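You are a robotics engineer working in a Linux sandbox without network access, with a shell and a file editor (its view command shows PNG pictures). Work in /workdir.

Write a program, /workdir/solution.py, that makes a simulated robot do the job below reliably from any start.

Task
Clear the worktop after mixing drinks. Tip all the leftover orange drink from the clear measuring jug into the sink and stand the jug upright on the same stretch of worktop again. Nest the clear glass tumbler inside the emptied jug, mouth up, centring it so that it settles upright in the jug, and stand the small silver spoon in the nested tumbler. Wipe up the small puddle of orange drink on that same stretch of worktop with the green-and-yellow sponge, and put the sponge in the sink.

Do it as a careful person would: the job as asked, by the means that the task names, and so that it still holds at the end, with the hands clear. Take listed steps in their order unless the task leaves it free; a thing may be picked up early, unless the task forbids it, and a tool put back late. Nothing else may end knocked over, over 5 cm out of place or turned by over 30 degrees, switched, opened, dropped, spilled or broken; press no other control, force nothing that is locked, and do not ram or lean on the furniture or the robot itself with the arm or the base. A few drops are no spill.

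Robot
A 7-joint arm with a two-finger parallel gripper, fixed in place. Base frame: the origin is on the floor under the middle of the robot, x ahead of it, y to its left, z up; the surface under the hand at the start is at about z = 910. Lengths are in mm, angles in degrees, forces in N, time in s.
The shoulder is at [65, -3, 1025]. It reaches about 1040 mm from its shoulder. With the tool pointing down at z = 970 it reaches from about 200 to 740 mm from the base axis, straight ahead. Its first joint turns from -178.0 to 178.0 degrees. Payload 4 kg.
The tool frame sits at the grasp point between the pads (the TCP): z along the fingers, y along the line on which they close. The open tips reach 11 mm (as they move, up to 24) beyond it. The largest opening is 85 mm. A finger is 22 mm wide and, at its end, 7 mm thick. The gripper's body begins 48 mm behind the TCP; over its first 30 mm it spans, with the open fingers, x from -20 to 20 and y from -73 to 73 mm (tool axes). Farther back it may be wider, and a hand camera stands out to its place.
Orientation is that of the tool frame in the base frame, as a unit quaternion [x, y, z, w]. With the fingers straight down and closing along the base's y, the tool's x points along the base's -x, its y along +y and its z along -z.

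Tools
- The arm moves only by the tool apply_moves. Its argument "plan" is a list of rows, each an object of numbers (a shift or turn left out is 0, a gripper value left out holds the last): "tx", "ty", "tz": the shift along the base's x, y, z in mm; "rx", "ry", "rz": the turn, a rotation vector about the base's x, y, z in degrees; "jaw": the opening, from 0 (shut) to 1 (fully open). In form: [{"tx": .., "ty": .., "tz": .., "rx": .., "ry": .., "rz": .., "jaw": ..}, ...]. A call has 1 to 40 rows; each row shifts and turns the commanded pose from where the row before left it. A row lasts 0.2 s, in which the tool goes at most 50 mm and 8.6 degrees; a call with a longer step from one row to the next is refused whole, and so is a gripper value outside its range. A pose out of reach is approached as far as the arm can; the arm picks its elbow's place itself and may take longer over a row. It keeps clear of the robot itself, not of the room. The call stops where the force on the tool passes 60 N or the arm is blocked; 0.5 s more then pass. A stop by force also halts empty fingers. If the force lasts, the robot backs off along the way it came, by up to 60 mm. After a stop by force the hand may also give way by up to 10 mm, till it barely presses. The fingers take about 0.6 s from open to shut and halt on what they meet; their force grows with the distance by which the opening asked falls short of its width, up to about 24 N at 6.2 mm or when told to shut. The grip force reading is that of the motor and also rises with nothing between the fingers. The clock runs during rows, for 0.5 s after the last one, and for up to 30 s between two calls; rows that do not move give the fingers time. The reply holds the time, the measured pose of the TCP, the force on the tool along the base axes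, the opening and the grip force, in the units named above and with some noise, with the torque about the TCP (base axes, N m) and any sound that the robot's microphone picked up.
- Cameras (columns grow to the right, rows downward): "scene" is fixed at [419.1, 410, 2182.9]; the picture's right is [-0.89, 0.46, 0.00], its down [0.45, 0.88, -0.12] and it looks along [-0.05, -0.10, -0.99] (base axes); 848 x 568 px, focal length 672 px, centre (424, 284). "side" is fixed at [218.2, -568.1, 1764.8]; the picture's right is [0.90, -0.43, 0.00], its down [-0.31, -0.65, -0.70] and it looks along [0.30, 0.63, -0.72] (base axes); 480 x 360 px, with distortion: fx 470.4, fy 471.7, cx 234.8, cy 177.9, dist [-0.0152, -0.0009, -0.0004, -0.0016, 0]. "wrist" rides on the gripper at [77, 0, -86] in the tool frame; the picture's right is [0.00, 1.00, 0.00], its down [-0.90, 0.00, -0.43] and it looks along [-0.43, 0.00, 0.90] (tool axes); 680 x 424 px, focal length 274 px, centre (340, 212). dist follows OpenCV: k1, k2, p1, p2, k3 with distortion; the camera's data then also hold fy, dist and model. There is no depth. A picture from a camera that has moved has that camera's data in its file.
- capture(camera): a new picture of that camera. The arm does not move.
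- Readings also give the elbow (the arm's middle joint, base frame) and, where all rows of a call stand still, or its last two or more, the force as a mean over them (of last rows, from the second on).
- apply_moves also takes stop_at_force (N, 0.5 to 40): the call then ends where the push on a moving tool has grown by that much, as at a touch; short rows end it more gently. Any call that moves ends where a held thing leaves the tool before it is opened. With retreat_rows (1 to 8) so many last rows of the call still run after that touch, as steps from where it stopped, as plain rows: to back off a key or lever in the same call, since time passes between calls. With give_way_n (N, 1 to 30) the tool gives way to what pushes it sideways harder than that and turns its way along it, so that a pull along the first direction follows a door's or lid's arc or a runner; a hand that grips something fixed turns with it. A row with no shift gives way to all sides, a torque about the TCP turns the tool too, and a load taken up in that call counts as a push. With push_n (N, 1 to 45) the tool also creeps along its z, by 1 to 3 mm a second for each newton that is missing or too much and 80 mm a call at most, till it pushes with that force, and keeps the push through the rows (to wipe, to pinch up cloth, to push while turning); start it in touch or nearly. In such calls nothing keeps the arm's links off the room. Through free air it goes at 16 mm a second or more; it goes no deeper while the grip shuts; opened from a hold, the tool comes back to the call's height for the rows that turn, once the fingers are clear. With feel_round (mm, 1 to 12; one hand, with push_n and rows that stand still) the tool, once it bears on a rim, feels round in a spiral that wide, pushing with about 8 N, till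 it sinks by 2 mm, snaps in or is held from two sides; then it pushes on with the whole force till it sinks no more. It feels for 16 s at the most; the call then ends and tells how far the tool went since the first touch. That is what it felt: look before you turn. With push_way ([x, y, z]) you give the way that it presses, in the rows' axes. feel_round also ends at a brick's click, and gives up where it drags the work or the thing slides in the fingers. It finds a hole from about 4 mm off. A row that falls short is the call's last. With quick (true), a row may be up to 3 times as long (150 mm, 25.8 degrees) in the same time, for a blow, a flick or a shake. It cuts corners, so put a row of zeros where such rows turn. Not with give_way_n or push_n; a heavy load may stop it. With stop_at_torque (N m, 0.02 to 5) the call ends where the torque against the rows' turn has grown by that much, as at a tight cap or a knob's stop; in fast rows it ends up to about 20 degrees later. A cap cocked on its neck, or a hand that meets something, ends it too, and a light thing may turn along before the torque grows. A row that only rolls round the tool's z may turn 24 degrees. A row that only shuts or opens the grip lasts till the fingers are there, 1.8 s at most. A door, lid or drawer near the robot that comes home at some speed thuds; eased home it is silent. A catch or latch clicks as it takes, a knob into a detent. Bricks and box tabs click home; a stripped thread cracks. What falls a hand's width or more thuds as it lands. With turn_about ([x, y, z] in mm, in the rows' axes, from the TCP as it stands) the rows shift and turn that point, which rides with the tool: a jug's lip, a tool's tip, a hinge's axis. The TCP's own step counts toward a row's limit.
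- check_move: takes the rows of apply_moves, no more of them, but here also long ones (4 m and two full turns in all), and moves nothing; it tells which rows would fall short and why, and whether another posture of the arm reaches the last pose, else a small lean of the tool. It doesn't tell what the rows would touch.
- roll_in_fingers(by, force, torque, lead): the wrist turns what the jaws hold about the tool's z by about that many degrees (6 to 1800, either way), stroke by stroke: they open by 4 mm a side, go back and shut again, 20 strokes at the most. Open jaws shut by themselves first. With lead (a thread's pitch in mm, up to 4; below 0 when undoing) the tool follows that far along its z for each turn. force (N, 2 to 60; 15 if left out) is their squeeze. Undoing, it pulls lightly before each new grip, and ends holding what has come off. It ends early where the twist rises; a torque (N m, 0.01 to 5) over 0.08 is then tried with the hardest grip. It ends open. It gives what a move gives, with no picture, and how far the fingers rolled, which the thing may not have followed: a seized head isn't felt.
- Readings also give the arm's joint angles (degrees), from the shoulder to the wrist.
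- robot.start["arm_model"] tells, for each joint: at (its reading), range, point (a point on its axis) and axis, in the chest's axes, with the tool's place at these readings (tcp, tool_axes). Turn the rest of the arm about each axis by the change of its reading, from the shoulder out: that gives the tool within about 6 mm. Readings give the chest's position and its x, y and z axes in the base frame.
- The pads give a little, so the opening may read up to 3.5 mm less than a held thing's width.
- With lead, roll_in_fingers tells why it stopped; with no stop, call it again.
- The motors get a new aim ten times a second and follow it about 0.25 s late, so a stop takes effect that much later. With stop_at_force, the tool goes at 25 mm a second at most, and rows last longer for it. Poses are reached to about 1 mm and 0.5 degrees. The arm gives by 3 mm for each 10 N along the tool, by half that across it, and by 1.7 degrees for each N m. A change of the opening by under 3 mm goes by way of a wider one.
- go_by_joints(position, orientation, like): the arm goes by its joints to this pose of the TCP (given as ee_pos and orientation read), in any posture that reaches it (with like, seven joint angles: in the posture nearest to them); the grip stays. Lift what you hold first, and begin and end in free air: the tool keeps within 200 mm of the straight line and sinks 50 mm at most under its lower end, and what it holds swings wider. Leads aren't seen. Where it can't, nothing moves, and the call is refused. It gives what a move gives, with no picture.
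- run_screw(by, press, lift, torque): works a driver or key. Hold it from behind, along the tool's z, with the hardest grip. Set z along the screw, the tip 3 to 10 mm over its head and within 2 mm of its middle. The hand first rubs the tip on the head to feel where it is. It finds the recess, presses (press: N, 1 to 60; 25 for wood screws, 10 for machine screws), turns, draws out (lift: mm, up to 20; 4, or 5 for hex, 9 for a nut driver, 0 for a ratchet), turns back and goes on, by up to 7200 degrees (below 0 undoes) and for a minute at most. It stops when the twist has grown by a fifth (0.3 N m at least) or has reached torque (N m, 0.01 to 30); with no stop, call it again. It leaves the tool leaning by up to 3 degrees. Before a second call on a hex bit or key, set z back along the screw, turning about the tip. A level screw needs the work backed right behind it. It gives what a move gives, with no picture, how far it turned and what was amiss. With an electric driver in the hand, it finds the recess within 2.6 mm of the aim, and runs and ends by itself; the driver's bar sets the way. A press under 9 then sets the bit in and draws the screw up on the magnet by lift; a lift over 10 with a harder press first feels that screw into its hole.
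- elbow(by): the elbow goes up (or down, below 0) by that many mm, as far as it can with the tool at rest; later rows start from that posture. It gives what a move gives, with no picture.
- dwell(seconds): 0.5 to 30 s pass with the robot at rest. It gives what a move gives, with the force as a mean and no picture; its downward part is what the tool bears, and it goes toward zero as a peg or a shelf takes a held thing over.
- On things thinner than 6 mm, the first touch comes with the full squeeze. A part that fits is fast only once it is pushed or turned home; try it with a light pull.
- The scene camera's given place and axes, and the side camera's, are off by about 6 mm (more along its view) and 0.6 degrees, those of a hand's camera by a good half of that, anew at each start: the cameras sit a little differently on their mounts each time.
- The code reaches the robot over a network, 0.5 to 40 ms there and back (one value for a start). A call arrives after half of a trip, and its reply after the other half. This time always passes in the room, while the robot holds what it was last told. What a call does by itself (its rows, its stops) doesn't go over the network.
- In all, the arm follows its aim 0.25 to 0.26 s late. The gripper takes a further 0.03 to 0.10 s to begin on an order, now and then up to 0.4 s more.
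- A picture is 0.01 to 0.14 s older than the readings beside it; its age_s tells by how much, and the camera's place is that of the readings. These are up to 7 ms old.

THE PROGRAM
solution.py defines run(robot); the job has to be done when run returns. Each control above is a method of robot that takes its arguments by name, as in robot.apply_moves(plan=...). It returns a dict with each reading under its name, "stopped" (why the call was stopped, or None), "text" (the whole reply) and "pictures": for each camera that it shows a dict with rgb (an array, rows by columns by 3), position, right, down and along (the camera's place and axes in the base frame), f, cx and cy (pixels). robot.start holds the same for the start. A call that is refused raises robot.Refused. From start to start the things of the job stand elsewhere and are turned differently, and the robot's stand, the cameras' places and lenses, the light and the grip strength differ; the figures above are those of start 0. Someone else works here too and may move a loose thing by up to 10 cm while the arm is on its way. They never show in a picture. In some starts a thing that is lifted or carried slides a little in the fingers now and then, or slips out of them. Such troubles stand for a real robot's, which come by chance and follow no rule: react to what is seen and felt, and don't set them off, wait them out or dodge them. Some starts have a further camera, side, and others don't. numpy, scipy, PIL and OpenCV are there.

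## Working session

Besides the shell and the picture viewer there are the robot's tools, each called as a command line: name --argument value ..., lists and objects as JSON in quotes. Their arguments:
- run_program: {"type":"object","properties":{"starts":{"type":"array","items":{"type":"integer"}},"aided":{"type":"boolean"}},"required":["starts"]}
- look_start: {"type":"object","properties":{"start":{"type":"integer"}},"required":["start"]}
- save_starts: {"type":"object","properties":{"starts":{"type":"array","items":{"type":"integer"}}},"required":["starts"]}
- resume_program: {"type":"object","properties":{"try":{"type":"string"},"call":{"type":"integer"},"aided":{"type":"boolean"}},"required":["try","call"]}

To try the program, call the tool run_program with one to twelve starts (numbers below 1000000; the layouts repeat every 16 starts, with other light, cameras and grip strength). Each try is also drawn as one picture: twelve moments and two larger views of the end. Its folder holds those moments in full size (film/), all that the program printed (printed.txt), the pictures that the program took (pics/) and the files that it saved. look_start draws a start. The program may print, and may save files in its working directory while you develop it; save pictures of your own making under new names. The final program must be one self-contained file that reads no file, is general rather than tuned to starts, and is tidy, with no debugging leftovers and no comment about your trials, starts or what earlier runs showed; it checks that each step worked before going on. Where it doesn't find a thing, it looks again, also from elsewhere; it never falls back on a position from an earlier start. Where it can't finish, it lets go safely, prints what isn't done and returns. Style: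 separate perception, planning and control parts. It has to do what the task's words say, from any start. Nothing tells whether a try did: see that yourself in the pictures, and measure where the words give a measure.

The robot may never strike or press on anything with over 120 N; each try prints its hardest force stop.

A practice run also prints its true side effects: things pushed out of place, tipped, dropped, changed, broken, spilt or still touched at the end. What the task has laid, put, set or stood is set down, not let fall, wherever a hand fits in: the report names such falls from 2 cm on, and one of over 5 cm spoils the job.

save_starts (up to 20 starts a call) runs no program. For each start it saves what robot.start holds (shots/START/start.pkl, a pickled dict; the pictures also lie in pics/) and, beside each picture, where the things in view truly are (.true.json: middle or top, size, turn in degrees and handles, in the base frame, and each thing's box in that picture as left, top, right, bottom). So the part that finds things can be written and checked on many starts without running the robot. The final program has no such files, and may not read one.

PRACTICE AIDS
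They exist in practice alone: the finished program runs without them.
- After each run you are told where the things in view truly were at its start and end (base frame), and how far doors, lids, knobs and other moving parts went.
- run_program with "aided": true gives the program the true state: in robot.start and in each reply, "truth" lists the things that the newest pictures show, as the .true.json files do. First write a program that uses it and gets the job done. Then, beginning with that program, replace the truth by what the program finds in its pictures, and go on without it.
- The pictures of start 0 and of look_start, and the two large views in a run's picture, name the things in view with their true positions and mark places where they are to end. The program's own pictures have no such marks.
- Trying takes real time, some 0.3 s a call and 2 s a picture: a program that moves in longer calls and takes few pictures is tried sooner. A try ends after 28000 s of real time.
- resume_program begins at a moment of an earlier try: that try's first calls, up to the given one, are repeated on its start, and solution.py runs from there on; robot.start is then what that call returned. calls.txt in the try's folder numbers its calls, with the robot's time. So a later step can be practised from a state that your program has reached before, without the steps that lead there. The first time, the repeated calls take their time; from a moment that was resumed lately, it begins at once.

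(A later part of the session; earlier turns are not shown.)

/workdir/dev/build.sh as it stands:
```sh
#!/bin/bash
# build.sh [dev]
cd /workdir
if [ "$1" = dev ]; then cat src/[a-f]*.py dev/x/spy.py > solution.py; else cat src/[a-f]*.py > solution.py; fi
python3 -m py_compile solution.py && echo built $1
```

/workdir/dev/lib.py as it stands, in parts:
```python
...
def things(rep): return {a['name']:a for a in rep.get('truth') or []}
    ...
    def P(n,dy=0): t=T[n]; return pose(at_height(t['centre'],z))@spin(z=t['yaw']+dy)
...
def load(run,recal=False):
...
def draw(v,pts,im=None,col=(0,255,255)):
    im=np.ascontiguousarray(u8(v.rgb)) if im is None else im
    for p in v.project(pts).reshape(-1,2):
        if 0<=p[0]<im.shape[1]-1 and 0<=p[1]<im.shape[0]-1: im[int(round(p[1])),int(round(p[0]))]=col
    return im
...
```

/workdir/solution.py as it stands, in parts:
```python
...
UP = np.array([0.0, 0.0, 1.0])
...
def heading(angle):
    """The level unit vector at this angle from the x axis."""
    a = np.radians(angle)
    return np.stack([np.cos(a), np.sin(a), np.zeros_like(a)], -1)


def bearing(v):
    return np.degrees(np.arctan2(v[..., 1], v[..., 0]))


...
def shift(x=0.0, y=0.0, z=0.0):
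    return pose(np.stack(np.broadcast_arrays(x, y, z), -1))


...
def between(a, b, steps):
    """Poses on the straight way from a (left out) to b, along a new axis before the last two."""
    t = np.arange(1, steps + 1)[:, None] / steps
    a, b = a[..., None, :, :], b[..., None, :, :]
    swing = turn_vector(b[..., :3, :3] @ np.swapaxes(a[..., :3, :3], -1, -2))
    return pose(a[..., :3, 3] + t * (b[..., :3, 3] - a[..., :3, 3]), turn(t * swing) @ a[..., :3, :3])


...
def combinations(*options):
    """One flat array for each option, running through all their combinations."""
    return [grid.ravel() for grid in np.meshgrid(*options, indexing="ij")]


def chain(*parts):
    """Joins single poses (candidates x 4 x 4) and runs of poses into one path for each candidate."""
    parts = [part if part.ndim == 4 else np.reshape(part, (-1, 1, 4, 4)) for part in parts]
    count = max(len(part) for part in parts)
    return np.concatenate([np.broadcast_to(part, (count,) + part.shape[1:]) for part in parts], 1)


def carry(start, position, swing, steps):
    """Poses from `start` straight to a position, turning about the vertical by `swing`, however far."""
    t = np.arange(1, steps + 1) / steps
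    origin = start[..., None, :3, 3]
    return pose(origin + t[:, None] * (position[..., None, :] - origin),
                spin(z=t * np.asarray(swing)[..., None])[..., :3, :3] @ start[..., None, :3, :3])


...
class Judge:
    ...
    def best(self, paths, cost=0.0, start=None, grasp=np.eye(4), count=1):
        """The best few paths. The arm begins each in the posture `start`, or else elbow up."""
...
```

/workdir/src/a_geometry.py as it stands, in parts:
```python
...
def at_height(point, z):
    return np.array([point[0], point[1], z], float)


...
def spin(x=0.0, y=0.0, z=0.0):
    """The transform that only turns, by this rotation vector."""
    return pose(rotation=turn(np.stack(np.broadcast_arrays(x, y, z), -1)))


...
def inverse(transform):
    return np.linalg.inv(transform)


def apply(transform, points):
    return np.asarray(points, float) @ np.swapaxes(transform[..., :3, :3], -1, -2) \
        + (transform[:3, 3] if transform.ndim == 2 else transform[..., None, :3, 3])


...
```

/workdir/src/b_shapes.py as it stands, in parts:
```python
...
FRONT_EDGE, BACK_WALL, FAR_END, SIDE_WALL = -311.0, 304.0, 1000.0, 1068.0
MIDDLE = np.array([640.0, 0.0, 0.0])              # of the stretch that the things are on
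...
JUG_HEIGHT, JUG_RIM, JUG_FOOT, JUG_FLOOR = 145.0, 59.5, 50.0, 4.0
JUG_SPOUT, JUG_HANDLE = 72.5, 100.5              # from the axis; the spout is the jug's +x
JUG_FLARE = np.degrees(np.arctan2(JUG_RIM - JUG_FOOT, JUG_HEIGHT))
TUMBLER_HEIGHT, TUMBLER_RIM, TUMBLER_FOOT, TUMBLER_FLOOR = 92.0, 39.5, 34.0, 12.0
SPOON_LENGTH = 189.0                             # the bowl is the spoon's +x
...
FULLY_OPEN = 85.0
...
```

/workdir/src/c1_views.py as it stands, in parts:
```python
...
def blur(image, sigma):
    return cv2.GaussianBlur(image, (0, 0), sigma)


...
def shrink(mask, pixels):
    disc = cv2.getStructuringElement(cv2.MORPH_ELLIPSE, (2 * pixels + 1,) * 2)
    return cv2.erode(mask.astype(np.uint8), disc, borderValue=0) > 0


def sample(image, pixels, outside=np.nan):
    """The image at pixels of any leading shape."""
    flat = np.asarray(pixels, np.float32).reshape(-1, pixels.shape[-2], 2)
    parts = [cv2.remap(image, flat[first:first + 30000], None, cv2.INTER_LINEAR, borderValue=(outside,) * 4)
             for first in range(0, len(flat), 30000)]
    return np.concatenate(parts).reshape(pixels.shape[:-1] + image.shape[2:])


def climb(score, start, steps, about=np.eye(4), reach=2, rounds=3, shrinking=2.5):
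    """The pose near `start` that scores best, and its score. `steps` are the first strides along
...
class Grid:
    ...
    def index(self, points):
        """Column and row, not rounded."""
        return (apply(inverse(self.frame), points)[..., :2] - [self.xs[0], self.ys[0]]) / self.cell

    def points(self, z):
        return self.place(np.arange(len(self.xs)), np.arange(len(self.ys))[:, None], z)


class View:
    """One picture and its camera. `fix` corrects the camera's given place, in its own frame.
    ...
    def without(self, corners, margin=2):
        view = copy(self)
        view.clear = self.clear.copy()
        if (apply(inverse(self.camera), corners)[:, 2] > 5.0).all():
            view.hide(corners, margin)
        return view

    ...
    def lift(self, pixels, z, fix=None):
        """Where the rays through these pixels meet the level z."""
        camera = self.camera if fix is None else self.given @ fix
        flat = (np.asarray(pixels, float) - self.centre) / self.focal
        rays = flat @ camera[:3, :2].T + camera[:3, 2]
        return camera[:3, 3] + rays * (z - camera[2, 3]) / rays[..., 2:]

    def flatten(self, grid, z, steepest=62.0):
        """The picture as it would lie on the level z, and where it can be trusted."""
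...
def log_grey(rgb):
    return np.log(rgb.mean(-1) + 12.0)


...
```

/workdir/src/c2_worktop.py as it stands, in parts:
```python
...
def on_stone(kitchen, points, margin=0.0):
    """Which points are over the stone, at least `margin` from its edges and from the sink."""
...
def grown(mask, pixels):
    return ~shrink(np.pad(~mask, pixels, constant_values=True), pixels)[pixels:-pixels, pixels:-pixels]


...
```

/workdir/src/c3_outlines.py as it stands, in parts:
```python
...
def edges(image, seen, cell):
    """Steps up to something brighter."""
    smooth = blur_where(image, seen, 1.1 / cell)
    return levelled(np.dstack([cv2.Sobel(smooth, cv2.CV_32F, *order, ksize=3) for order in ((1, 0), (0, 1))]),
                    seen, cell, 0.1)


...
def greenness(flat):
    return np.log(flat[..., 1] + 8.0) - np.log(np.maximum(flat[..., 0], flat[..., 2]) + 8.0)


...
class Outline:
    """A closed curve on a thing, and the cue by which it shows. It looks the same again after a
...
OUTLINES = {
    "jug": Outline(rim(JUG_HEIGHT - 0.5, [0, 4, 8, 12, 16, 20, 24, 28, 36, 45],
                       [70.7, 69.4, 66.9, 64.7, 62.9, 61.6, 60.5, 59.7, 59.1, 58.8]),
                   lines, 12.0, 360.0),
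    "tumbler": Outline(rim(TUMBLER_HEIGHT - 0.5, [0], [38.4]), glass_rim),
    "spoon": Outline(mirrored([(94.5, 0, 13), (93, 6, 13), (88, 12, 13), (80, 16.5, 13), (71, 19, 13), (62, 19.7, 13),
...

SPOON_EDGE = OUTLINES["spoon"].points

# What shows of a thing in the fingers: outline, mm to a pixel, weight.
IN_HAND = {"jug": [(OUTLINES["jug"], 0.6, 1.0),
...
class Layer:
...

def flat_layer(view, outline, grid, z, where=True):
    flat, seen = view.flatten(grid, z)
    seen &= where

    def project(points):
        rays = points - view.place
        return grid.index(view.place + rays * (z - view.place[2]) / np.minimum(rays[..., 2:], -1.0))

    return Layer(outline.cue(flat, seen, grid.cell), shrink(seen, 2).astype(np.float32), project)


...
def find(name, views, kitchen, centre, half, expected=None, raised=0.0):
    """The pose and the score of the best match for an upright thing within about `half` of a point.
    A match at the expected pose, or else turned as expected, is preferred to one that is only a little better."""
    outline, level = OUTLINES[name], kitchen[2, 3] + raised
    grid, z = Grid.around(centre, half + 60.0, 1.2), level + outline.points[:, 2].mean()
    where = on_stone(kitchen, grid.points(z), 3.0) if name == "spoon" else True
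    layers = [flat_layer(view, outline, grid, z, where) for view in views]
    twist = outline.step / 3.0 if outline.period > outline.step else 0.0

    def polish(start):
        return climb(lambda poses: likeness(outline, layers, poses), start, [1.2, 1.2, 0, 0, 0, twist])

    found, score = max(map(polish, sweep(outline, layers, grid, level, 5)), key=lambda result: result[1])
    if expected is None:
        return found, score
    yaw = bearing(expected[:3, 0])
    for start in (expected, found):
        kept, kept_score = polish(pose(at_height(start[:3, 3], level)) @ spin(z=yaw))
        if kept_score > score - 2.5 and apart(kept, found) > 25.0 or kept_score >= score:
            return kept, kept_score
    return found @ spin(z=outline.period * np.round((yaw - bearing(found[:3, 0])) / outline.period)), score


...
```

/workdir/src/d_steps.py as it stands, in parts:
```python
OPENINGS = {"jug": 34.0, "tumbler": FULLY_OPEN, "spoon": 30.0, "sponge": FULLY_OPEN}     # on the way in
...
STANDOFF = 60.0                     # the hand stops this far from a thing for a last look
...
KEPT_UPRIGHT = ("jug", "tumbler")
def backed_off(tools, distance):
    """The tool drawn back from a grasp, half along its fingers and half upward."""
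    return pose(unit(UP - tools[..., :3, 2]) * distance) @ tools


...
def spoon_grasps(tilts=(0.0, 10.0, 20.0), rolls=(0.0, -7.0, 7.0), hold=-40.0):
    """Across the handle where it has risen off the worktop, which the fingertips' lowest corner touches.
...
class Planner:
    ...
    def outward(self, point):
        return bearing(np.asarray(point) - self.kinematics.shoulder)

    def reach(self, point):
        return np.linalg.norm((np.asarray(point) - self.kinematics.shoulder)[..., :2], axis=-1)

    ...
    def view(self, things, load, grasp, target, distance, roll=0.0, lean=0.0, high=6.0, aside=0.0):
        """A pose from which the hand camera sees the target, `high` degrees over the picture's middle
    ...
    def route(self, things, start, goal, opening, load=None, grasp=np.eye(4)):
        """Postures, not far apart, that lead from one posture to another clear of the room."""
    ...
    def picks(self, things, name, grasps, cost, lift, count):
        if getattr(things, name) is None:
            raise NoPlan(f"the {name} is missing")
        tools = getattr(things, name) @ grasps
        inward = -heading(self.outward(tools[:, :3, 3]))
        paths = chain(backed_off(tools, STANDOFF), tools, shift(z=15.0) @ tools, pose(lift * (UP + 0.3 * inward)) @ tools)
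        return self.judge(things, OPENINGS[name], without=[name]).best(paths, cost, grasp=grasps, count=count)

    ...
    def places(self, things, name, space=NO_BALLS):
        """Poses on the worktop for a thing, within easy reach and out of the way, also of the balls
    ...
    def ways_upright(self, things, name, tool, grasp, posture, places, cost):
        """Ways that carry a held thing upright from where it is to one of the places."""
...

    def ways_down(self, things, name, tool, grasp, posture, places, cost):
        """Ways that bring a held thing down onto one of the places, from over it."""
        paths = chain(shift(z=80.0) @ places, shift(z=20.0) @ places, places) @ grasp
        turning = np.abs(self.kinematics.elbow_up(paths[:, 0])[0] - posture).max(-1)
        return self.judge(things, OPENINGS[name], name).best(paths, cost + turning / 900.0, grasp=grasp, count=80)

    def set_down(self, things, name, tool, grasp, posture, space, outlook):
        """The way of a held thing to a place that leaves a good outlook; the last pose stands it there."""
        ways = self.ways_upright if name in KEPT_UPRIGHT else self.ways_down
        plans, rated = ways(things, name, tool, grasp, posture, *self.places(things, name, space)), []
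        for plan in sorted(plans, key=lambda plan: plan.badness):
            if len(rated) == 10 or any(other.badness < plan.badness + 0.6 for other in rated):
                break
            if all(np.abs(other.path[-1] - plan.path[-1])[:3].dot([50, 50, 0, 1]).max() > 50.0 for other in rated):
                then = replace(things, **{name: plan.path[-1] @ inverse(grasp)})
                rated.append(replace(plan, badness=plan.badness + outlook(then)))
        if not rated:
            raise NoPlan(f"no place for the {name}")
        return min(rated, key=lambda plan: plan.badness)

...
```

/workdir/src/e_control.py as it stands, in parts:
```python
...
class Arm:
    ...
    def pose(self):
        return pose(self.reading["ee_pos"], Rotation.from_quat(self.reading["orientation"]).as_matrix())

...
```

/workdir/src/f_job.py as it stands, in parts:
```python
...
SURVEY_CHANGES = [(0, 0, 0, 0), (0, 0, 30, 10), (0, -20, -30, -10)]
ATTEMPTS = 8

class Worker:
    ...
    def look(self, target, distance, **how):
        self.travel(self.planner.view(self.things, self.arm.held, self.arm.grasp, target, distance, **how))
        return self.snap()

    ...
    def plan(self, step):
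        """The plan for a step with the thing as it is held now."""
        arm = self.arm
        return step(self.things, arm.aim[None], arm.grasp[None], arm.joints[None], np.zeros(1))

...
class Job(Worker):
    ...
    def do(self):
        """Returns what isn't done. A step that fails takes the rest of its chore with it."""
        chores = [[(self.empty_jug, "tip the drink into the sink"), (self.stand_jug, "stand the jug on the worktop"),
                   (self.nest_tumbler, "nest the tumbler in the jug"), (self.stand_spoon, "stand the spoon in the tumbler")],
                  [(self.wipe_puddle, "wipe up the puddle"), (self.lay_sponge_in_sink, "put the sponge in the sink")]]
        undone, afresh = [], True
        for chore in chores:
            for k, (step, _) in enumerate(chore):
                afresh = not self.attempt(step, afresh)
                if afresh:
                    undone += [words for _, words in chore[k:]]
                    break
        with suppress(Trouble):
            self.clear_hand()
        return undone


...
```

```bash
cd /workdir && cat src/c2_worktop.py && cat > /tmp/e5.py <<'EOF'
import sys; sys.path.insert(0,'dev'); from sub import sub
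sub('c3_outlines.py','''def flat_layer(view, outline, grid, z, where=True):
    flat, seen = view.flatten(grid, z)
    seen &= where
''','''def flat_layer(view, outline, grid, z, kitchen=None):
    """The cue as it would lie on the level z; given the kitchen, only where the stone is behind it."""
    flat, seen = view.flatten(grid, z)
    if kitchen is not None:
        seen &= on_stone(kitchen, view.lift(view.project(grid.points(z)), kitchen[2, 3]), 4.0)
''')
sub('c3_outlines.py','''    where = on_stone(kitchen, grid.points(z), 3.0) if name == "spoon" else True
    layers = [flat_layer(view, outline, grid, z, where) for view in views]
''','''    layers = [flat_layer(view, outline, grid, z, kitchen if name == "spoon" else None) for view in views]
''')
sub('f_job.py','ATTEMPTS = 8','ATTEMPTS = 12')
EOF
python /tmp/e5.py
cat > dev/r12.py <<'EOF'
from lib import *
from multiprocessing import Pool
cv2.setNumThreads(1)
def one(d):
    L=pickle.load(open(d,'rb')); w=85; out=[]; vs=[]; T={}
    for i,(n,k,r) in enumerate(L):
        w=r.get('grip_width',w); T={**T,**things(r)}
        if n=='capture' and k['camera']=='wrist' and 'survey/look' in k['tag']: vs.append((r['pictures']['wrist'],min(w,85)))
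        if n=='capture' and k['camera']=='scene' and vs:
            k2=L[i+1][1]; K=k2['things']['kitchen']; V=[View(p,o,k2['fix']) for p,o in vs]; vs=[]
            p,s=find('spoon',V,K,apply(K,MIDDLE),380.); c=np.array(T['spoon']['centre'])
            V2=[v.without(apply(pose(at_height(c,910))@spin(z=T['spoon']['yaw']),[(x,y,z) for x in(-95,95) for y in(-20,20) for z in(0,18)])) for v in V]
            p2,s2=find('spoon',V2,K,apply(K,MIDDLE),380.)
            out.append('n%d %.0f e%.0f / %.0f@%s'%(len(V),s,np.linalg.norm((p[:3,3]-c)[:2]),s2,apply(inverse(K),p2[:3,3])[:2].round()))
    return d.split('/')[-2]+' '+' | '.join(out)
with Pool(2) as P:
    for l in P.imap(one,sorted(glob.glob('/workdir/runs/01[89]*/log.pkl'))): print(l,flush=True)
EOF
timeout 570 python dev/r12.py
```

```text
def stone(flat, seen, cell):
    """From -1 to 1: how much each spot of a flattened picture looks like the speckled stone."""
    speckle = np.abs(grain(flat, seen, 0.6, 7.0 / cell))
    speckle = cv2.medianBlur(np.clip(speckle * 800.0, 0, 255).astype(np.uint8), 2 * int(7.0 / cell) + 1) / 800.0
    return np.where(seen, np.clip((speckle - 0.05) / 0.025, -1.0, 1.0), 0.0).astype(np.float32)


def on_stone(kitchen, points, margin=0.0):
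    """Which points are over the stone, at least `margin` from its edges and from the sink."""
    x, y, _ = np.moveaxis(apply(inverse(kitchen), points), -1, 0)
    left, right, front, back = SINK_PLATE
    inside = np.minimum(FAR_END - x, np.minimum(y - FRONT_EDGE, BACK_WALL - y))
    off_sink = np.maximum(np.maximum(left - x, x - right), np.maximum(front - y, y - back))
    return np.minimum(inside, off_sink) > margin


def find_kitchen(views):
    """The kitchen frame, from where the views show stone; None if they show no worktop that the robot stands at."""
    grid = Grid.around((0.0, 0.0), 1500.0, 2.5)
    look = sum(stone(*view.flatten(grid, WORKTOP_Z), grid.cell) for view in views).clip(-1, 1)
    coarse = cv2.medianBlur(cv2.resize(look[:-1, :-1], None, fx=0.2, fy=0.2, interpolation=cv2.INTER_AREA), 5)
    window = Grid.around((0.0, 0.0), 900.0, 12.5).points(0.0)
    padded, centres, found = np.pad(coarse, len(window) // 2), grid.points(0.0)[2::5, 2::5], []
    for yaw in np.arange(0.0, 360.0, 3.0):
        kitchen = spin(z=yaw) @ shift(x=-350.0)
        near = (np.abs(apply(spin(z=-yaw), window)) < [750.0, 420.0, 1.0]).all(-1)
        plan = (near * (2.0 * on_stone(kitchen, window) - 1.0)).astype(np.float32)
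        robot = apply(inverse(kitchen), -centres)
        in_front = (robot[..., 1] < FRONT_EDGE) & (np.linalg.norm(robot, axis=-1) < 1000.0)
        column, row, score = summit(cv2.matchTemplate(padded, plan, cv2.TM_CCORR) * in_front)
        found.append((score / near.sum(), pose(grid.place(5 * column + 2, 5 * row + 2, WORKTOP_Z)) @ kitchen))
    score, kitchen = max(found, key=lambda pair: pair[0])
    return align_kitchen(views, kitchen) if score > 0.35 else None


def align_kitchen(views, kitchen):
    """Moves the kitchen frame till the worktop's and the sink's edges lie on those in the views."""
    left, right, front, back = SINK_PLATE
    edges = [((left, FRONT_EDGE), (FAR_END, FRONT_EDGE)), ((FAR_END, FRONT_EDGE), (FAR_END, BACK_WALL)),
             ((FAR_END, BACK_WALL), (right, BACK_WALL)), ((right, back), (right, front)), ((right, front), (left, front))]
    points, inward = [], []
    for a, b in edges:
        line = np.linspace((*a, 0.0), (*b, 0.0), int(np.hypot(*np.subtract(b, a)) / 6.0))[4:-4]
        points.append(line)
        inward.append(np.broadcast_to(np.cross(UP, unit(line[-1] - line[0])), line.shape))
    points, inward = np.concatenate(points), np.concatenate(inward)
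    grid = Grid.over(kitchen, (left - 60.0, FAR_END + 60.0), (FRONT_EDGE - 60.0, BACK_WALL + 60.0), 2.0)
    layers = [view.flatten(grid, kitchen[2, 3]) for view in views]
    for width in (16.0, 6.0, 2.5):
        greys = [np.where(shrink(seen, 3), blur(log_grey(flat), 0.5 * width / grid.cell), np.nan) for flat, seen in layers]

        def contrast(kitchens):
            sides = [grid.index(apply(kitchens, points + side * width * inward)) for side in (-1, 1)]
            return sum(np.nansum(np.clip(sample(grey, sides[0]) - sample(grey, sides[1]), 0.0, 0.6), -1) for grey in greys)

        kitchen = climb(contrast, kitchen @ shift(x=350.0), [width / 2, width / 2, 0, 0, 0, width / 12], about=shift(x=-350.0))[0]
    return kitchen


def opened(mask, pixels):
    """The parts of a mask that a disc of this radius fits into."""
    disc = cv2.getStructuringElement(cv2.MORPH_ELLIPSE, (2 * pixels + 1,) * 2)
    return cv2.morphologyEx(mask.astype(np.uint8), cv2.MORPH_OPEN, disc) > 0


def grown(mask, pixels):
    return ~shrink(np.pad(~mask, pixels, constant_values=True), pixels)[pixels:-pixels, pixels:-pixels]


def stone_colour(view, kitchen):
    grid = Grid.over(kitchen, (SINK_PLATE[1], FAR_END), (FRONT_EDGE, BACK_WALL), 3.0)
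    flat, seen = view.flatten(grid, kitchen[2, 3])
    return np.median(np.log(blur(flat, 0.7)[seen] + 8.0), 0) if seen.any() else np.zeros(3)


def tints(flat, colour):
    """How much brighter a flattened view is than stone of that colour, and how much more amber,
    which is the hue both of wood and of a film of the drink."""
    red, green, blue = np.moveaxis(np.log(blur(flat, 1.0) + 8.0) - colour, -1, 0)
    yellow = 0.5 * (red + green) - blue
    return (red + green + blue) / 3.0, np.minimum(yellow, 0.3) - 2.0 * np.abs(red - green - 0.45 * yellow)


def footprints(things, grid, margin):
    """The cells under the job's own things."""
    points = grid.points(0.0)[..., :2]
    under = np.zeros(points.shape[:2], bool)
    for name, posts in POSTS.items():
        if getattr(things, name) is not None:
            for x, radius, _ in posts:
                under |= np.linalg.norm(points - apply(getattr(things, name), [x, 0, 0])[:2], axis=-1) < radius + margin
    return under


def hull(name, place):
    """Corners of a convex body round a thing."""
    ring = heading(np.arange(0, 360, 30.0))
    return apply(place, np.concatenate([[x, 0, z] + radius * ring for x, radius, top in POSTS[name] for z in (0, top)]))


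def circles(mask):
    """A few circles (column, row, radius) that cover a mask closely."""
    labels, count = ndimage.label(mask)
    for label in range(1, count + 1):
        cells = np.argwhere(labels == label)[:, ::-1].astype(np.float32)
        along = cells @ np.linalg.svd(cells - cells.mean(0), full_matrices=False)[2][0]
        length = np.ptp(along) + 1.0
        pieces = max(1, int(length / max(len(cells) / length, 12.0)))
        piece = ((along - along.min()) / length * pieces).astype(int)
        for k in np.unique(piece):
            centre, radius = cv2.minEnclosingCircle(cells[piece == k])
            yield *centre, radius


def find_bystanders(views, things):
    """Posts that cover whatever else stands on the worktop, carved level by level from all the views."""
    grid = Grid.over(things.kitchen, (SINK_PLATE[1], FAR_END), (FRONT_EDGE, BACK_WALL), 2.0)
    if things.jug is not None:
        views = [view.without(hull("jug", things.jug)) for view in views]
    colours = [stone_colour(view, things.kitchen) for view in views]
    allowed, posts = on_stone(things.kitchen, grid.points(0.0), 10.0) & ~footprints(things, grid, 8.0), []
    if things.puddle is not None:
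        allowed &= np.linalg.norm(grid.points(things.level) - things.puddle[:3, 3], axis=-1) > things.puddle_radius + 5.0
    for height in (7.0, *np.arange(30.0, 200.0, 20.0)):
        white = wooden = seeing = 0
        for view, colour in zip(views, colours):
            flat, seen = view.flatten(grid, things.level + height)
            bright, amber = tints(flat, colour)
            wood = seen & (amber > 0.1) & (bright > 0.0)
            white, wooden, seeing = white + (seen & (bright > 0.5) & ~wood), wooden + wood, seeing + seen
        if posts:
            mask = opened(allowed & (seeing > 1) & (white == seeing), 1)
        else:
            # Glare is white in a view or two, but not in three.
            mask = opened(allowed & ((white > np.maximum(0.7 * seeing, 2)) | (wooden > 0.6 * seeing)), 1)
            labels, _ = ndimage.label(mask)
            mask &= (np.bincount(labels.ravel()) * grid.cell ** 2 > 500.0)[labels]
        if not mask.any():
            break
        posts += [(*grid.place(column, row, 0.0)[:2], radius * grid.cell + 2.0, height + 16.0)
                  for column, row, radius in circles(mask)]
        allowed = grown(mask, 1)
    return posts


def median_tints(views, things, grid):
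    """The tints of each cell of the stone, as most views show them; 0 where none does."""
    layers = []
    for view in views:
        flat, seen = view.flatten(grid, things.level)
        layers.append(np.where(seen, tints(flat, stone_colour(view, things.kitchen)), np.nan))
    layers = np.sort(layers, 0)
    middle = np.maximum(np.isfinite(layers).sum(0) - 1, 0) // 2
    return np.nan_to_num(np.take_along_axis(layers, middle[None], 0)[0]).astype(np.float32)


def find_puddle(views, things):
    """The puddle's pose, or None, and its radius. Unlike wood, it is darker than the stone round it."""
    grid = Grid.over(things.kitchen, (SINK_PLATE[1], FAR_END), (FRONT_EDGE, BACK_WALL), 2.0)
    free = on_stone(things.kitchen, grid.points(things.level), 4.0) & ~footprints(things, grid, 8.0)
    bright, amber = median_tints(views, things, grid)
    paler = np.maximum(blur(bright, 3.0) - blur_where(bright, free, 20.0), 0.0)
    column, row, strength = summit(blur(np.maximum(amber - 1.5 * paler, 0.0) * free, 6.0))
    if strength < 0.11:
        return None, 0.0
    stain = opened(free & (blur(amber, 1.0) > 0.08), 2).astype(np.uint8)
    labels, _ = ndimage.label(cv2.circle(stain, (round(column), round(row)), 5, 1, -1))
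    rows, columns = np.nonzero(labels == labels[round(row), round(column)])
    (column, row), radius = cv2.minEnclosingCircle(np.column_stack([columns, rows]).astype(np.float32))
    return pose(grid.place(column, row, things.level)), radius * grid.cell
018_start79 n6 32 e2 / 16@[556. 139.] | n6 26 e3 / 16@[561. 136.] | n6 34 e3 / 16@[599. 152.] | n6 23 e3 / 17@[362.  85.]
018_start80 n6 44 e1 / 16@[561. 138.] | n6 26 e2 / 16@[560. 136.]
018_start81 n6 46 e1 / 13@[889. -19.] | n6 35 e1 / 15@[524. 142.]
018_start82 n6 41 e1 / 15@[523. 142.] | n6 25 e2 / 15@[521. 143.]
018_start83 n6 33 e2 / 14@[559. 138.] | n6 29 e2 / 15@[492. 146.] | n6 34 e2 / 13@[598. 153.] | n6 32 e0 / 15@[559. 138.]
018_start84 n6 44 e2 / 13@[923. -72.] | n6 27 e2 / 14@[726. -13.] | n6 13 e252 / 13@[ 595. -130.] | n6 14 e440 / 14@[559. 138.] | n6 15 e2 / 15@[559. 135.]
019_start85 n7 48 e1 / 14@[531. -15.] | n6 17 e1 / 16@[559. 136.] | n7 28 e1 / 13@[561. 139.]
019_start86 n7 38 e1 / 14@[339.  76.]
019_start87 n7 48 e1 / 14@[898. -12.] | n7 33 e2 / 15@[558. 136.] | n7 30 e1 / 13@[597. 153.] | n7 31 e1 / 14@[559. 139.] | n7 41 e2 / 16@[558. 136.] | n7 29 e1 / 14@[893. 100.]
019_start88 n7 35 e1 / 13@[898. -48.] | n7 30 e1 / 15@[560. 134.] | n7 30 e0 / 13@[900. -44.]
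019_start89 n7 50 e0 / 13@[893. -33.] | n7 42 e1 / 16@[559. 135.] | n7 47 e1 / 14@[895. -32.]
019_start90 n7 31 e1 / 15@[531.  75.] | n7 26 e3 / 14@[596. 149.] | n7 44 e1 / 14@[598. 152.]
```

```bash
cd /workdir && dev/build.sh && python -m pyflakes solution.py 2>&1 | head; python - <<'EOF'
import ast,re
src=open('/workdir/solution.py').read(); t=ast.parse(src)
names=[]
for n in ast.walk(t):
    if isinstance(n,(ast.FunctionDef,ast.ClassDef)): names.append(n.name)
for n in t.body:
    if isinstance(n,ast.Assign):
        for x in ast.walk(n.targets[0]):
            if isinstance(x,ast.Name): names.append(x.id)
    if isinstance(n,(ast.Import,ast.ImportFrom)): names+=[a.asname or a.name for a in n.names]
print([n for n in set(names) if len(re.findall(r'\b'+re.escape(n)+r'\b',src))<2])
for f in ast.walk(t):
    if isinstance(f,ast.FunctionDef):
        used={x.id for x in ast.walk(f) if isinstance(x,ast.Name) and isinstance(x.ctx,ast.Load)}
        un=[a.arg for a in f.args.args if a.arg not in used and a.arg!='self']+[x.id for x in ast.walk(f) if isinstance(x,ast.Name) and isinstance(x.ctx,ast.Store) and x.id not in used and x.id!='_']
        if un: print(f.name,un)
for i,l in enumerate(src.split('\n'),1):
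    if len(l)>120: print(i,len(l),l.strip())
EOF
```

```text
built
python3.13: No module named pyflakes
['JUG_HANDLE', 'TUMBLER_FOOT']
ways_down ['tool']
stand ['tools', 'postures']
wipe ['tools']
198 124 strides = np.array(list(itertools.product(*[np.arange(-reach, reach + 1) * step if step else [0.0] for step in steps])))
433 122 ((FAR_END, BACK_WALL), (right, BACK_WALL)), ((right, back), (right, front)), ((right, front), (left, front))]
443 123 greys = [np.where(shrink(seen, 3), blur(log_grey(flat), 0.5 * width / grid.cell), np.nan) for flat, seen in layers]
447 123 return sum(np.nansum(np.clip(sample(grey, sides[0]) - sample(grey, sides[1]), 0.0, 0.6), -1) for grey in greys)
449 130 kitchen = climb(contrast, kitchen @ shift(x=350.0), [width / 2, width / 2, 0, 0, 0, width / 12], about=shift(x=-350.0))[0]
516 121 allowed &= np.linalg.norm(grid.points(things.level) - things.puddle[:3, 3], axis=-1) > things.puddle_radius + 5.0
616 126 return edges(np.log(flat[..., 1] + 12.0) + 2.0 * greenness(flat), seen, cell) * ~grown(wood, round(5.0 / cell))[..., None]
654 121 (0, 3.8, 11.5), (-26, 4.6, 7.5), (-57, 5.6, 4), (-89, 6, 2), (-93, 4, 2), (-94.5, 0, 2)]),
667 121 "spoon": [(Outline(SPOON_EDGE, contours, weights=np.where(np.abs(SPOON_EDGE[:, 0] + 27.5) > 60.5, 1.0, 0.25)),
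796 122 if things.jug is not None and (things.tumbler is None or np.linalg.norm((things.tumbler - things.jug)[:2, 3]) < 30.0):
1228 122 paths = chain(backed_off(tools, STANDOFF), tools, shift(z=15.0) @ tools, pose(lift * (UP + 0.3 * inward)) @ tools)
1278 124 return self.picks(things, name, *spoon_grasps(np.arange(-30, 41, 10.0), np.arange(-14, 15, 7.0), 0.0), 40.0, 12)
1320 122 cost = sum(np.maximum(1.0 - room, 0.0) ** 2 for room in (free / 35.0, beside / 55.0, inside / 60.0, dry / 35.0)) \
1331 122 k, way, rise, draw = combinations(np.arange(len(places)), [-360.0, 0.0, 360.0], [40.0, 125.0, 175.0], [0.0, 80.0])
1415 128 travel = carry(pose(jugs[:, :3, 3]) @ spin(z=yaw - swing), high - JUG_SPOUT * heading(yaw) - JUG_HEIGHT * UP, swing, 10)
1429 121 raised = pose(held[:, :3, 3] * [1, 1, 0] + height * UP - draw[:, None] * heading(self.outward(held[:, :3, 3]))) \
1453 121 wall = [(*point[:2], 3.0, JUG_HEIGHT) for point in apply(things.jug, JUG_RIM * heading(np.arange(0, 360, 15.0)))]
1455 125 judge = self.judge(replace(things, bystanders=things.bystanders + wall), OPENINGS["spoon"], without=["spoon", "jug"])
1478 122 return self.judge(things, FULLY_OPEN, "sponge").best(chain(above, between(above, lying, 5)), cost, grasp=grasp)[0]
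1705 121 for joints in self.planner.route(self.things, arm.joints, plan.joints[0], arm.opening, arm.held, arm.grasp)[:-1]:
1912 136 views = [self.look(puddle[:3, 3], 260.0, high=16.0, aside=aside, lean=lean) for aside, lean in ((30.0, 0.0), (-30.0, 10.0))]
1951 125 (self.nest_tumbler, "nest the tumbler in the jug"), (self.stand_spoon, "stand the spoon in the tumbler")],
```

```bash
cd /workdir && cat > /tmp/e6.py <<'EOF'
import sys; sys.path.insert(0,'dev'); from sub import sub
sub('b_shapes.py','''JUG_SPOUT, JUG_HANDLE = 72.5, 100.5              # from the axis; the spout is the jug's +x''','''JUG_SPOUT = 72.5                                 # from the axis; the spout is the jug's +x''')
sub('b_shapes.py','''TUMBLER_HEIGHT, TUMBLER_RIM, TUMBLER_FOOT, TUMBLER_FLOOR = 92.0, 39.5, 34.0, 12.0''','''TUMBLER_HEIGHT, TUMBLER_RIM, TUMBLER_FLOOR = 92.0, 39.5, 12.0''')
sub('c1_views.py','''    strides = np.array(list(itertools.product(*[np.arange(-reach, reach + 1) * step if step else [0.0] for step in steps])))
''','''    options = [np.arange(-reach, reach + 1) * step if step else [0.0] for step in steps]
    strides = np.array(list(itertools.product(*options)))
''')
sub('c2_worktop.py','''    edges = [((left, FRONT_EDGE), (FAR_END, FRONT_EDGE)), ((FAR_END, FRONT_EDGE), (FAR_END, BACK_WALL)),
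             ((FAR_END, BACK_WALL), (right, BACK_WALL)), ((right, back), (right, front)), ((right, front), (left, front))]
    points, inward = [], []
    for a, b in edges:
''','''    worktop = [(left, FRONT_EDGE), (FAR_END, FRONT_EDGE), (FAR_END, BACK_WALL), (right, BACK_WALL)]
    sink = [(right, back), (right, front), (left, front)]
    points, inward = [], []
    for a, b in [*itertools.pairwise(worktop), *itertools.pairwise(sink)]:
''')
sub('c2_worktop.py','''        greys = [np.where(shrink(seen, 3), blur(log_grey(flat), 0.5 * width / grid.cell), np.nan) for flat, seen in layers]
''','''        greys = [np.where(shrink(seen, 3), blur(log_grey(flat), 0.5 * width / grid.cell), np.nan)
                 for flat, seen in layers]
''')
sub('c2_worktop.py','''            sides = [grid.index(apply(kitchens, points + side * width * inward)) for side in (-1, 1)]
            return sum(np.nansum(np.clip(sample(grey, sides[0]) - sample(grey, sides[1]), 0.0, 0.6), -1) for grey in greys)

        kitchen = climb(contrast, kitchen @ shift(x=350.0), [width / 2, width / 2, 0, 0, 0, width / 12], about=shift(x=-350.0))[0]
''','''            outer, inner = (grid.index(apply(kitchens, points + side * width * inward)) for side in (-1, 1))
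            return sum(np.nansum(np.clip(sample(grey, outer) - sample(grey, inner), 0.0, 0.6), -1) for grey in greys)

        steps = [width / 2, width / 2, 0, 0, 0, width / 12]
        kitchen = climb(contrast, kitchen @ shift(x=350.0), steps, about=shift(x=-350.0))[0]
''')
sub('c2_worktop.py','''        allowed &= np.linalg.norm(grid.points(things.level) - things.puddle[:3, 3], axis=-1) > things.puddle_radius + 5.0
''','''        from_puddle = np.linalg.norm(grid.points(things.level) - things.puddle[:3, 3], axis=-1)
        allowed &= from_puddle > things.puddle_radius + 5.0
''')
sub('c3_outlines.py','''    return edges(np.log(flat[..., 1] + 12.0) + 2.0 * greenness(flat), seen, cell) * ~grown(wood, round(5.0 / cell))[..., None]
''','''    silver = np.log(flat[..., 1] + 12.0) + 2.0 * greenness(flat)
    return edges(silver, seen, cell) * ~grown(wood, round(5.0 / cell))[..., None]
''')
sub('c3_outlines.py','''                               (0, 3.8, 11.5), (-26, 4.6, 7.5), (-57, 5.6, 4), (-89, 6, 2), (-93, 4, 2), (-94.5, 0, 2)]),
''','''                               (0, 3.8, 11.5), (-26, 4.6, 7.5), (-57, 5.6, 4), (-89, 6, 2), (-93, 4, 2),
                               (-94.5, 0, 2)]),
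''')
sub('c3_outlines.py','''SPOON_EDGE = OUTLINES["spoon"].points
''','''SPOON_EDGE = OUTLINES["spoon"].points
SPOON_ENDS = (SPOON_EDGE[:, 0] > 33.0) | (SPOON_EDGE[:, 0] < -88.0)
''')
sub('c3_outlines.py','''           "spoon": [(Outline(SPOON_EDGE, contours, weights=np.where(np.abs(SPOON_EDGE[:, 0] + 27.5) > 60.5, 1.0, 0.25)),
                      0.8, 1.0)]}''','''           "spoon": [(Outline(SPOON_EDGE, contours, weights=np.where(SPOON_ENDS, 1.0, 0.25)), 0.8, 1.0)]}''')
sub('c4_checks.py','''    if things.jug is not None and (things.tumbler is None or np.linalg.norm((things.tumbler - things.jug)[:2, 3]) < 30.0):
''','''    if things.jug is not None and (things.tumbler is None or np.hypot(*(things.tumbler - things.jug)[:2, 3]) < 30.0):
''')
sub('d_steps.py','''        inward = -heading(self.outward(tools[:, :3, 3]))
        paths = chain(backed_off(tools, STANDOFF), tools, shift(z=15.0) @ tools, pose(lift * (UP + 0.3 * inward)) @ tools)
''','''        lifted = pose(lift * (UP - 0.3 * heading(self.outward(tools[:, :3, 3])))) @ tools
        paths = chain(backed_off(tools, STANDOFF), tools, shift(z=15.0) @ tools, lifted)
''')
sub('d_steps.py','''            return self.picks(things, name, *spoon_grasps(np.arange(-30, 41, 10.0), np.arange(-14, 15, 7.0), 0.0), 40.0, 12)
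''','''            grasps = spoon_grasps(np.arange(-30, 41, 10.0), np.arange(-14, 15, 7.0), 0.0)
            return self.picks(things, name, *grasps, 40.0, 12)
''')
sub('d_steps.py','''        cost = sum(np.maximum(1.0 - room, 0.0) ** 2 for room in (free / 35.0, beside / 55.0, inside / 60.0, dry / 35.0)) \\
            + (np.maximum(self.reach(spots) - 500.0, 0) / 110.0) ** 2
''','''        rooms = np.array([free / 35.0, beside / 55.0, inside / 60.0, dry / 35.0])
        cost = (np.maximum(1.0 - rooms, 0.0) ** 2).sum(0) + (np.maximum(self.reach(spots) - 500.0, 0) / 110.0) ** 2
''')
sub('d_steps.py','''        k, way, rise, draw = combinations(np.arange(len(places)), [-360.0, 0.0, 360.0], [40.0, 125.0, 175.0], [0.0, 80.0])
''','''        k, way, rise, draw = combinations(np.arange(len(places)), [-360.0, 0.0, 360.0], [40.0, 125.0, 175.0],
                                          [0.0, 80.0])
''')
sub('d_steps.py','''    def ways_down(self, things, name, tool, grasp, posture, places, cost):''','''    def ways_down(self, things, name, grasp, posture, places, cost):''')
sub('d_steps.py','''        ways = self.ways_upright if name in KEPT_UPRIGHT else self.ways_down
        plans, rated = ways(things, name, tool, grasp, posture, *self.places(things, name, space)), []
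''','''        places, rated = self.places(things, name, space), []
        if name in KEPT_UPRIGHT:
            plans = self.ways_upright(things, name, tool, grasp, posture, *places)
        else:
            plans = self.ways_down(things, name, grasp, posture, *places)
''')
sub('d_steps.py','''        travel = carry(pose(jugs[:, :3, 3]) @ spin(z=yaw - swing), high - JUG_SPOUT * heading(yaw) - JUG_HEIGHT * UP, swing, 10)
''','''        over_sink = high - JUG_SPOUT * heading(yaw) - JUG_HEIGHT * UP
        travel = carry(pose(jugs[:, :3, 3]) @ spin(z=yaw - swing), over_sink, swing, 10)
''')
sub('d_steps.py','''        raised = pose(held[:, :3, 3] * [1, 1, 0] + height * UP - draw[:, None] * heading(self.outward(held[:, :3, 3]))) \\
            @ spin(z=bearing(held[:, :3, 0]))
''','''        drawn_in = held[:, :3, 3] - draw[:, None] * heading(self.outward(held[:, :3, 3]))
        raised = pose(drawn_in * [1, 1, 0] + height * UP) @ spin(z=bearing(held[:, :3, 0]))
''')
sub('d_steps.py','''        wall = [(*point[:2], 3.0, JUG_HEIGHT) for point in apply(things.jug, JUG_RIM * heading(np.arange(0, 360, 15.0)))]
''','''        wall = [(x, y, 3.0, JUG_HEIGHT) for x, y, _ in apply(things.jug, JUG_RIM * heading(np.arange(0, 360, 15.0)))]
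''')
sub('d_steps.py','''        judge = self.judge(replace(things, bystanders=things.bystanders + wall), OPENINGS["spoon"], without=["spoon", "jug"])
''','''        hollow = replace(things, bystanders=things.bystanders + wall)
        judge = self.judge(hollow, OPENINGS["spoon"], without=["spoon", "jug"])
''')
sub('d_steps.py','''        return self.judge(things, FULLY_OPEN, "sponge").best(chain(above, between(above, lying, 5)), cost, grasp=grasp)[0]
''','''        paths = chain(above, between(above, lying, 5))
        return self.judge(things, FULLY_OPEN, "sponge").best(paths, cost, grasp=grasp)[0]
''')
sub('f_job.py','''        for joints in self.planner.route(self.things, arm.joints, plan.joints[0], arm.opening, arm.held, arm.grasp)[:-1]:
''','''        route = self.planner.route(self.things, arm.joints, plan.joints[0], arm.opening, arm.held, arm.grasp)
        for joints in route[:-1]:
''')
sub('f_job.py','''            views = [self.look(puddle[:3, 3], 260.0, high=16.0, aside=aside, lean=lean) for aside, lean in ((30.0, 0.0), (-30.0, 10.0))]
''','''            views = [self.look(puddle[:3, 3], 260.0, high=16.0, aside=aside, lean=lean)
                     for aside, lean in ((30.0, 0.0), (-30.0, 10.0))]
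''')
sub('f_job.py','''        chores = [[(self.empty_jug, "tip the drink into the sink"), (self.stand_jug, "stand the jug on the worktop"),
                   (self.nest_tumbler, "nest the tumbler in the jug"), (self.stand_spoon, "stand the spoon in the tumbler")],
                  [(self.wipe_puddle, "wipe up the puddle"), (self.lay_sponge_in_sink, "put the sponge in the sink")]]
''','''        chores = [[(self.empty_jug, "tip the drink into the sink"),
                   (self.stand_jug, "stand the jug on the worktop"),
                   (self.nest_tumbler, "nest the tumbler in the jug"),
                   (self.stand_spoon, "stand the spoon in the tumbler")],
                  [(self.wipe_puddle, "wipe up the puddle"),
                   (self.lay_sponge_in_sink, "put the sponge in the sink")]]
''')
EOF
python /tmp/e6.py && dev/build.sh && awk 'length>120' solution.py && timeout 500 python dev/tplan.py | cut -c1-150
```

```text
built
0 jug b0.6 t30 | stand b1.8 [ 708. -146.] | tumbler b0.5 t0 | spoon b0.3 t10 | back b0.4 | sponge b0.0 t0 t9 
1 jug b0.9 t30 | stand b1.2 [ 588. -206.] | tumbler b0.4 t0 | spoon b0.3 t10 | back b0.4 | sponge b0.3 t20 t7 
2 jug b0.8 t15 | stand b1.4 [ 628. -186.] | tumbler b0.0 t0 | spoon b0.9 t10 | back b0.4 | sponge b0.2 t20 t10 
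3 jug b0.7 t15 | stand b0.8 [ 648. -186.] | tumbler b0.0 t0 | spoon b0.4 t20 | back b0.4 | sponge b0.0 t0 t9 
4 jug b1.0 t30 | stand b3.3 [368.  34.] | tumbler b0.3 t10 | FETCH b0.4 t10 b0.7 | spoon b0.5 t10 | back b0.5 | sponge b0.0 t0 t11 
5 jug b0.9 t30 | stand b2.3 [ 588. -166.] | tumbler b0.3 t10 | FETCH b0.3 t7 b0.5 | spoon b0.3 t10 | back b0.5 | sponge b0.0 t0 t11 
6 jug b0.5 t40 | stand b4.1 [ 708. -206.] | FETCH b0.3 t20 b0.7 | tumbler b0.5 t0 | spoon b0.9 t10 | back b0.5 | sponge b0.7 t40 t13 
7 jug b0.5 t30 | stand b6.8 [548. -86.] | tumbler b0.5 t0 | FETCH b0.9 t7 b0.5 | spoon b0.3 t10 | back b0.4 | sponge b0.9 t30 t12 
8 jug b0.9 t40 | stand b2.3 [ 588. -206.] | FETCH b0.6 t37 b0.2 | tumbler b0.0 t0 | spoon b0.4 t20 | back b0.4 | sponge b0.0 t0 t12 
9 jug b0.6 t40 | stand b3.4 [ 788. -206.] | FETCH b0.3 t20 b0.5 | tumbler b0.5 t0 | spoon b0.3 t10 | back b0.4 | sponge b0.0 t0 t13 
10 jug b1.4 t30 | stand b2.2 [ 648. -226.] | tumbler b0.1 t0 | spoon b1.5 t22 | back b0.4 | sponge b0.1 t10 t8 
11 jug b0.5 t30 | stand b0.8 [ 588. -206.] | tumbler b0.0 t0 | spoon b0.3 t10 | back b0.4 | sponge b0.1 t10 t10 
12 jug b0.7 t15 | stand b1.6 [ 568. -186.] | tumbler b0.1 t0 | spoon b0.3 t10 | back b0.5 | sponge b0.3 t20 t8 
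13 jug b0.7 t4 | stand b0.8 [ 608. -146.] | tumbler b0.0 t0 | spoon b0.3 t10 | back b0.4 | sponge b0.2 t20 t8 
14 jug b1.1 t30 | stand b2.9 [ 588. -106.] | FETCH b0.5 t30 b0.8 | tumbler b0.5 t0 | spoon b0.3 t10 | back b0.5 | sponge b0.0 t0 t11 
15 jug b1.4 t15 | stand b3.3 [348.  14.] | FETCH b0.3 t20 b0.8 | tumbler b0.5 t0 | spoon b0.3 t10 | back b0.4 | sponge b0.6 t0 t13 
```

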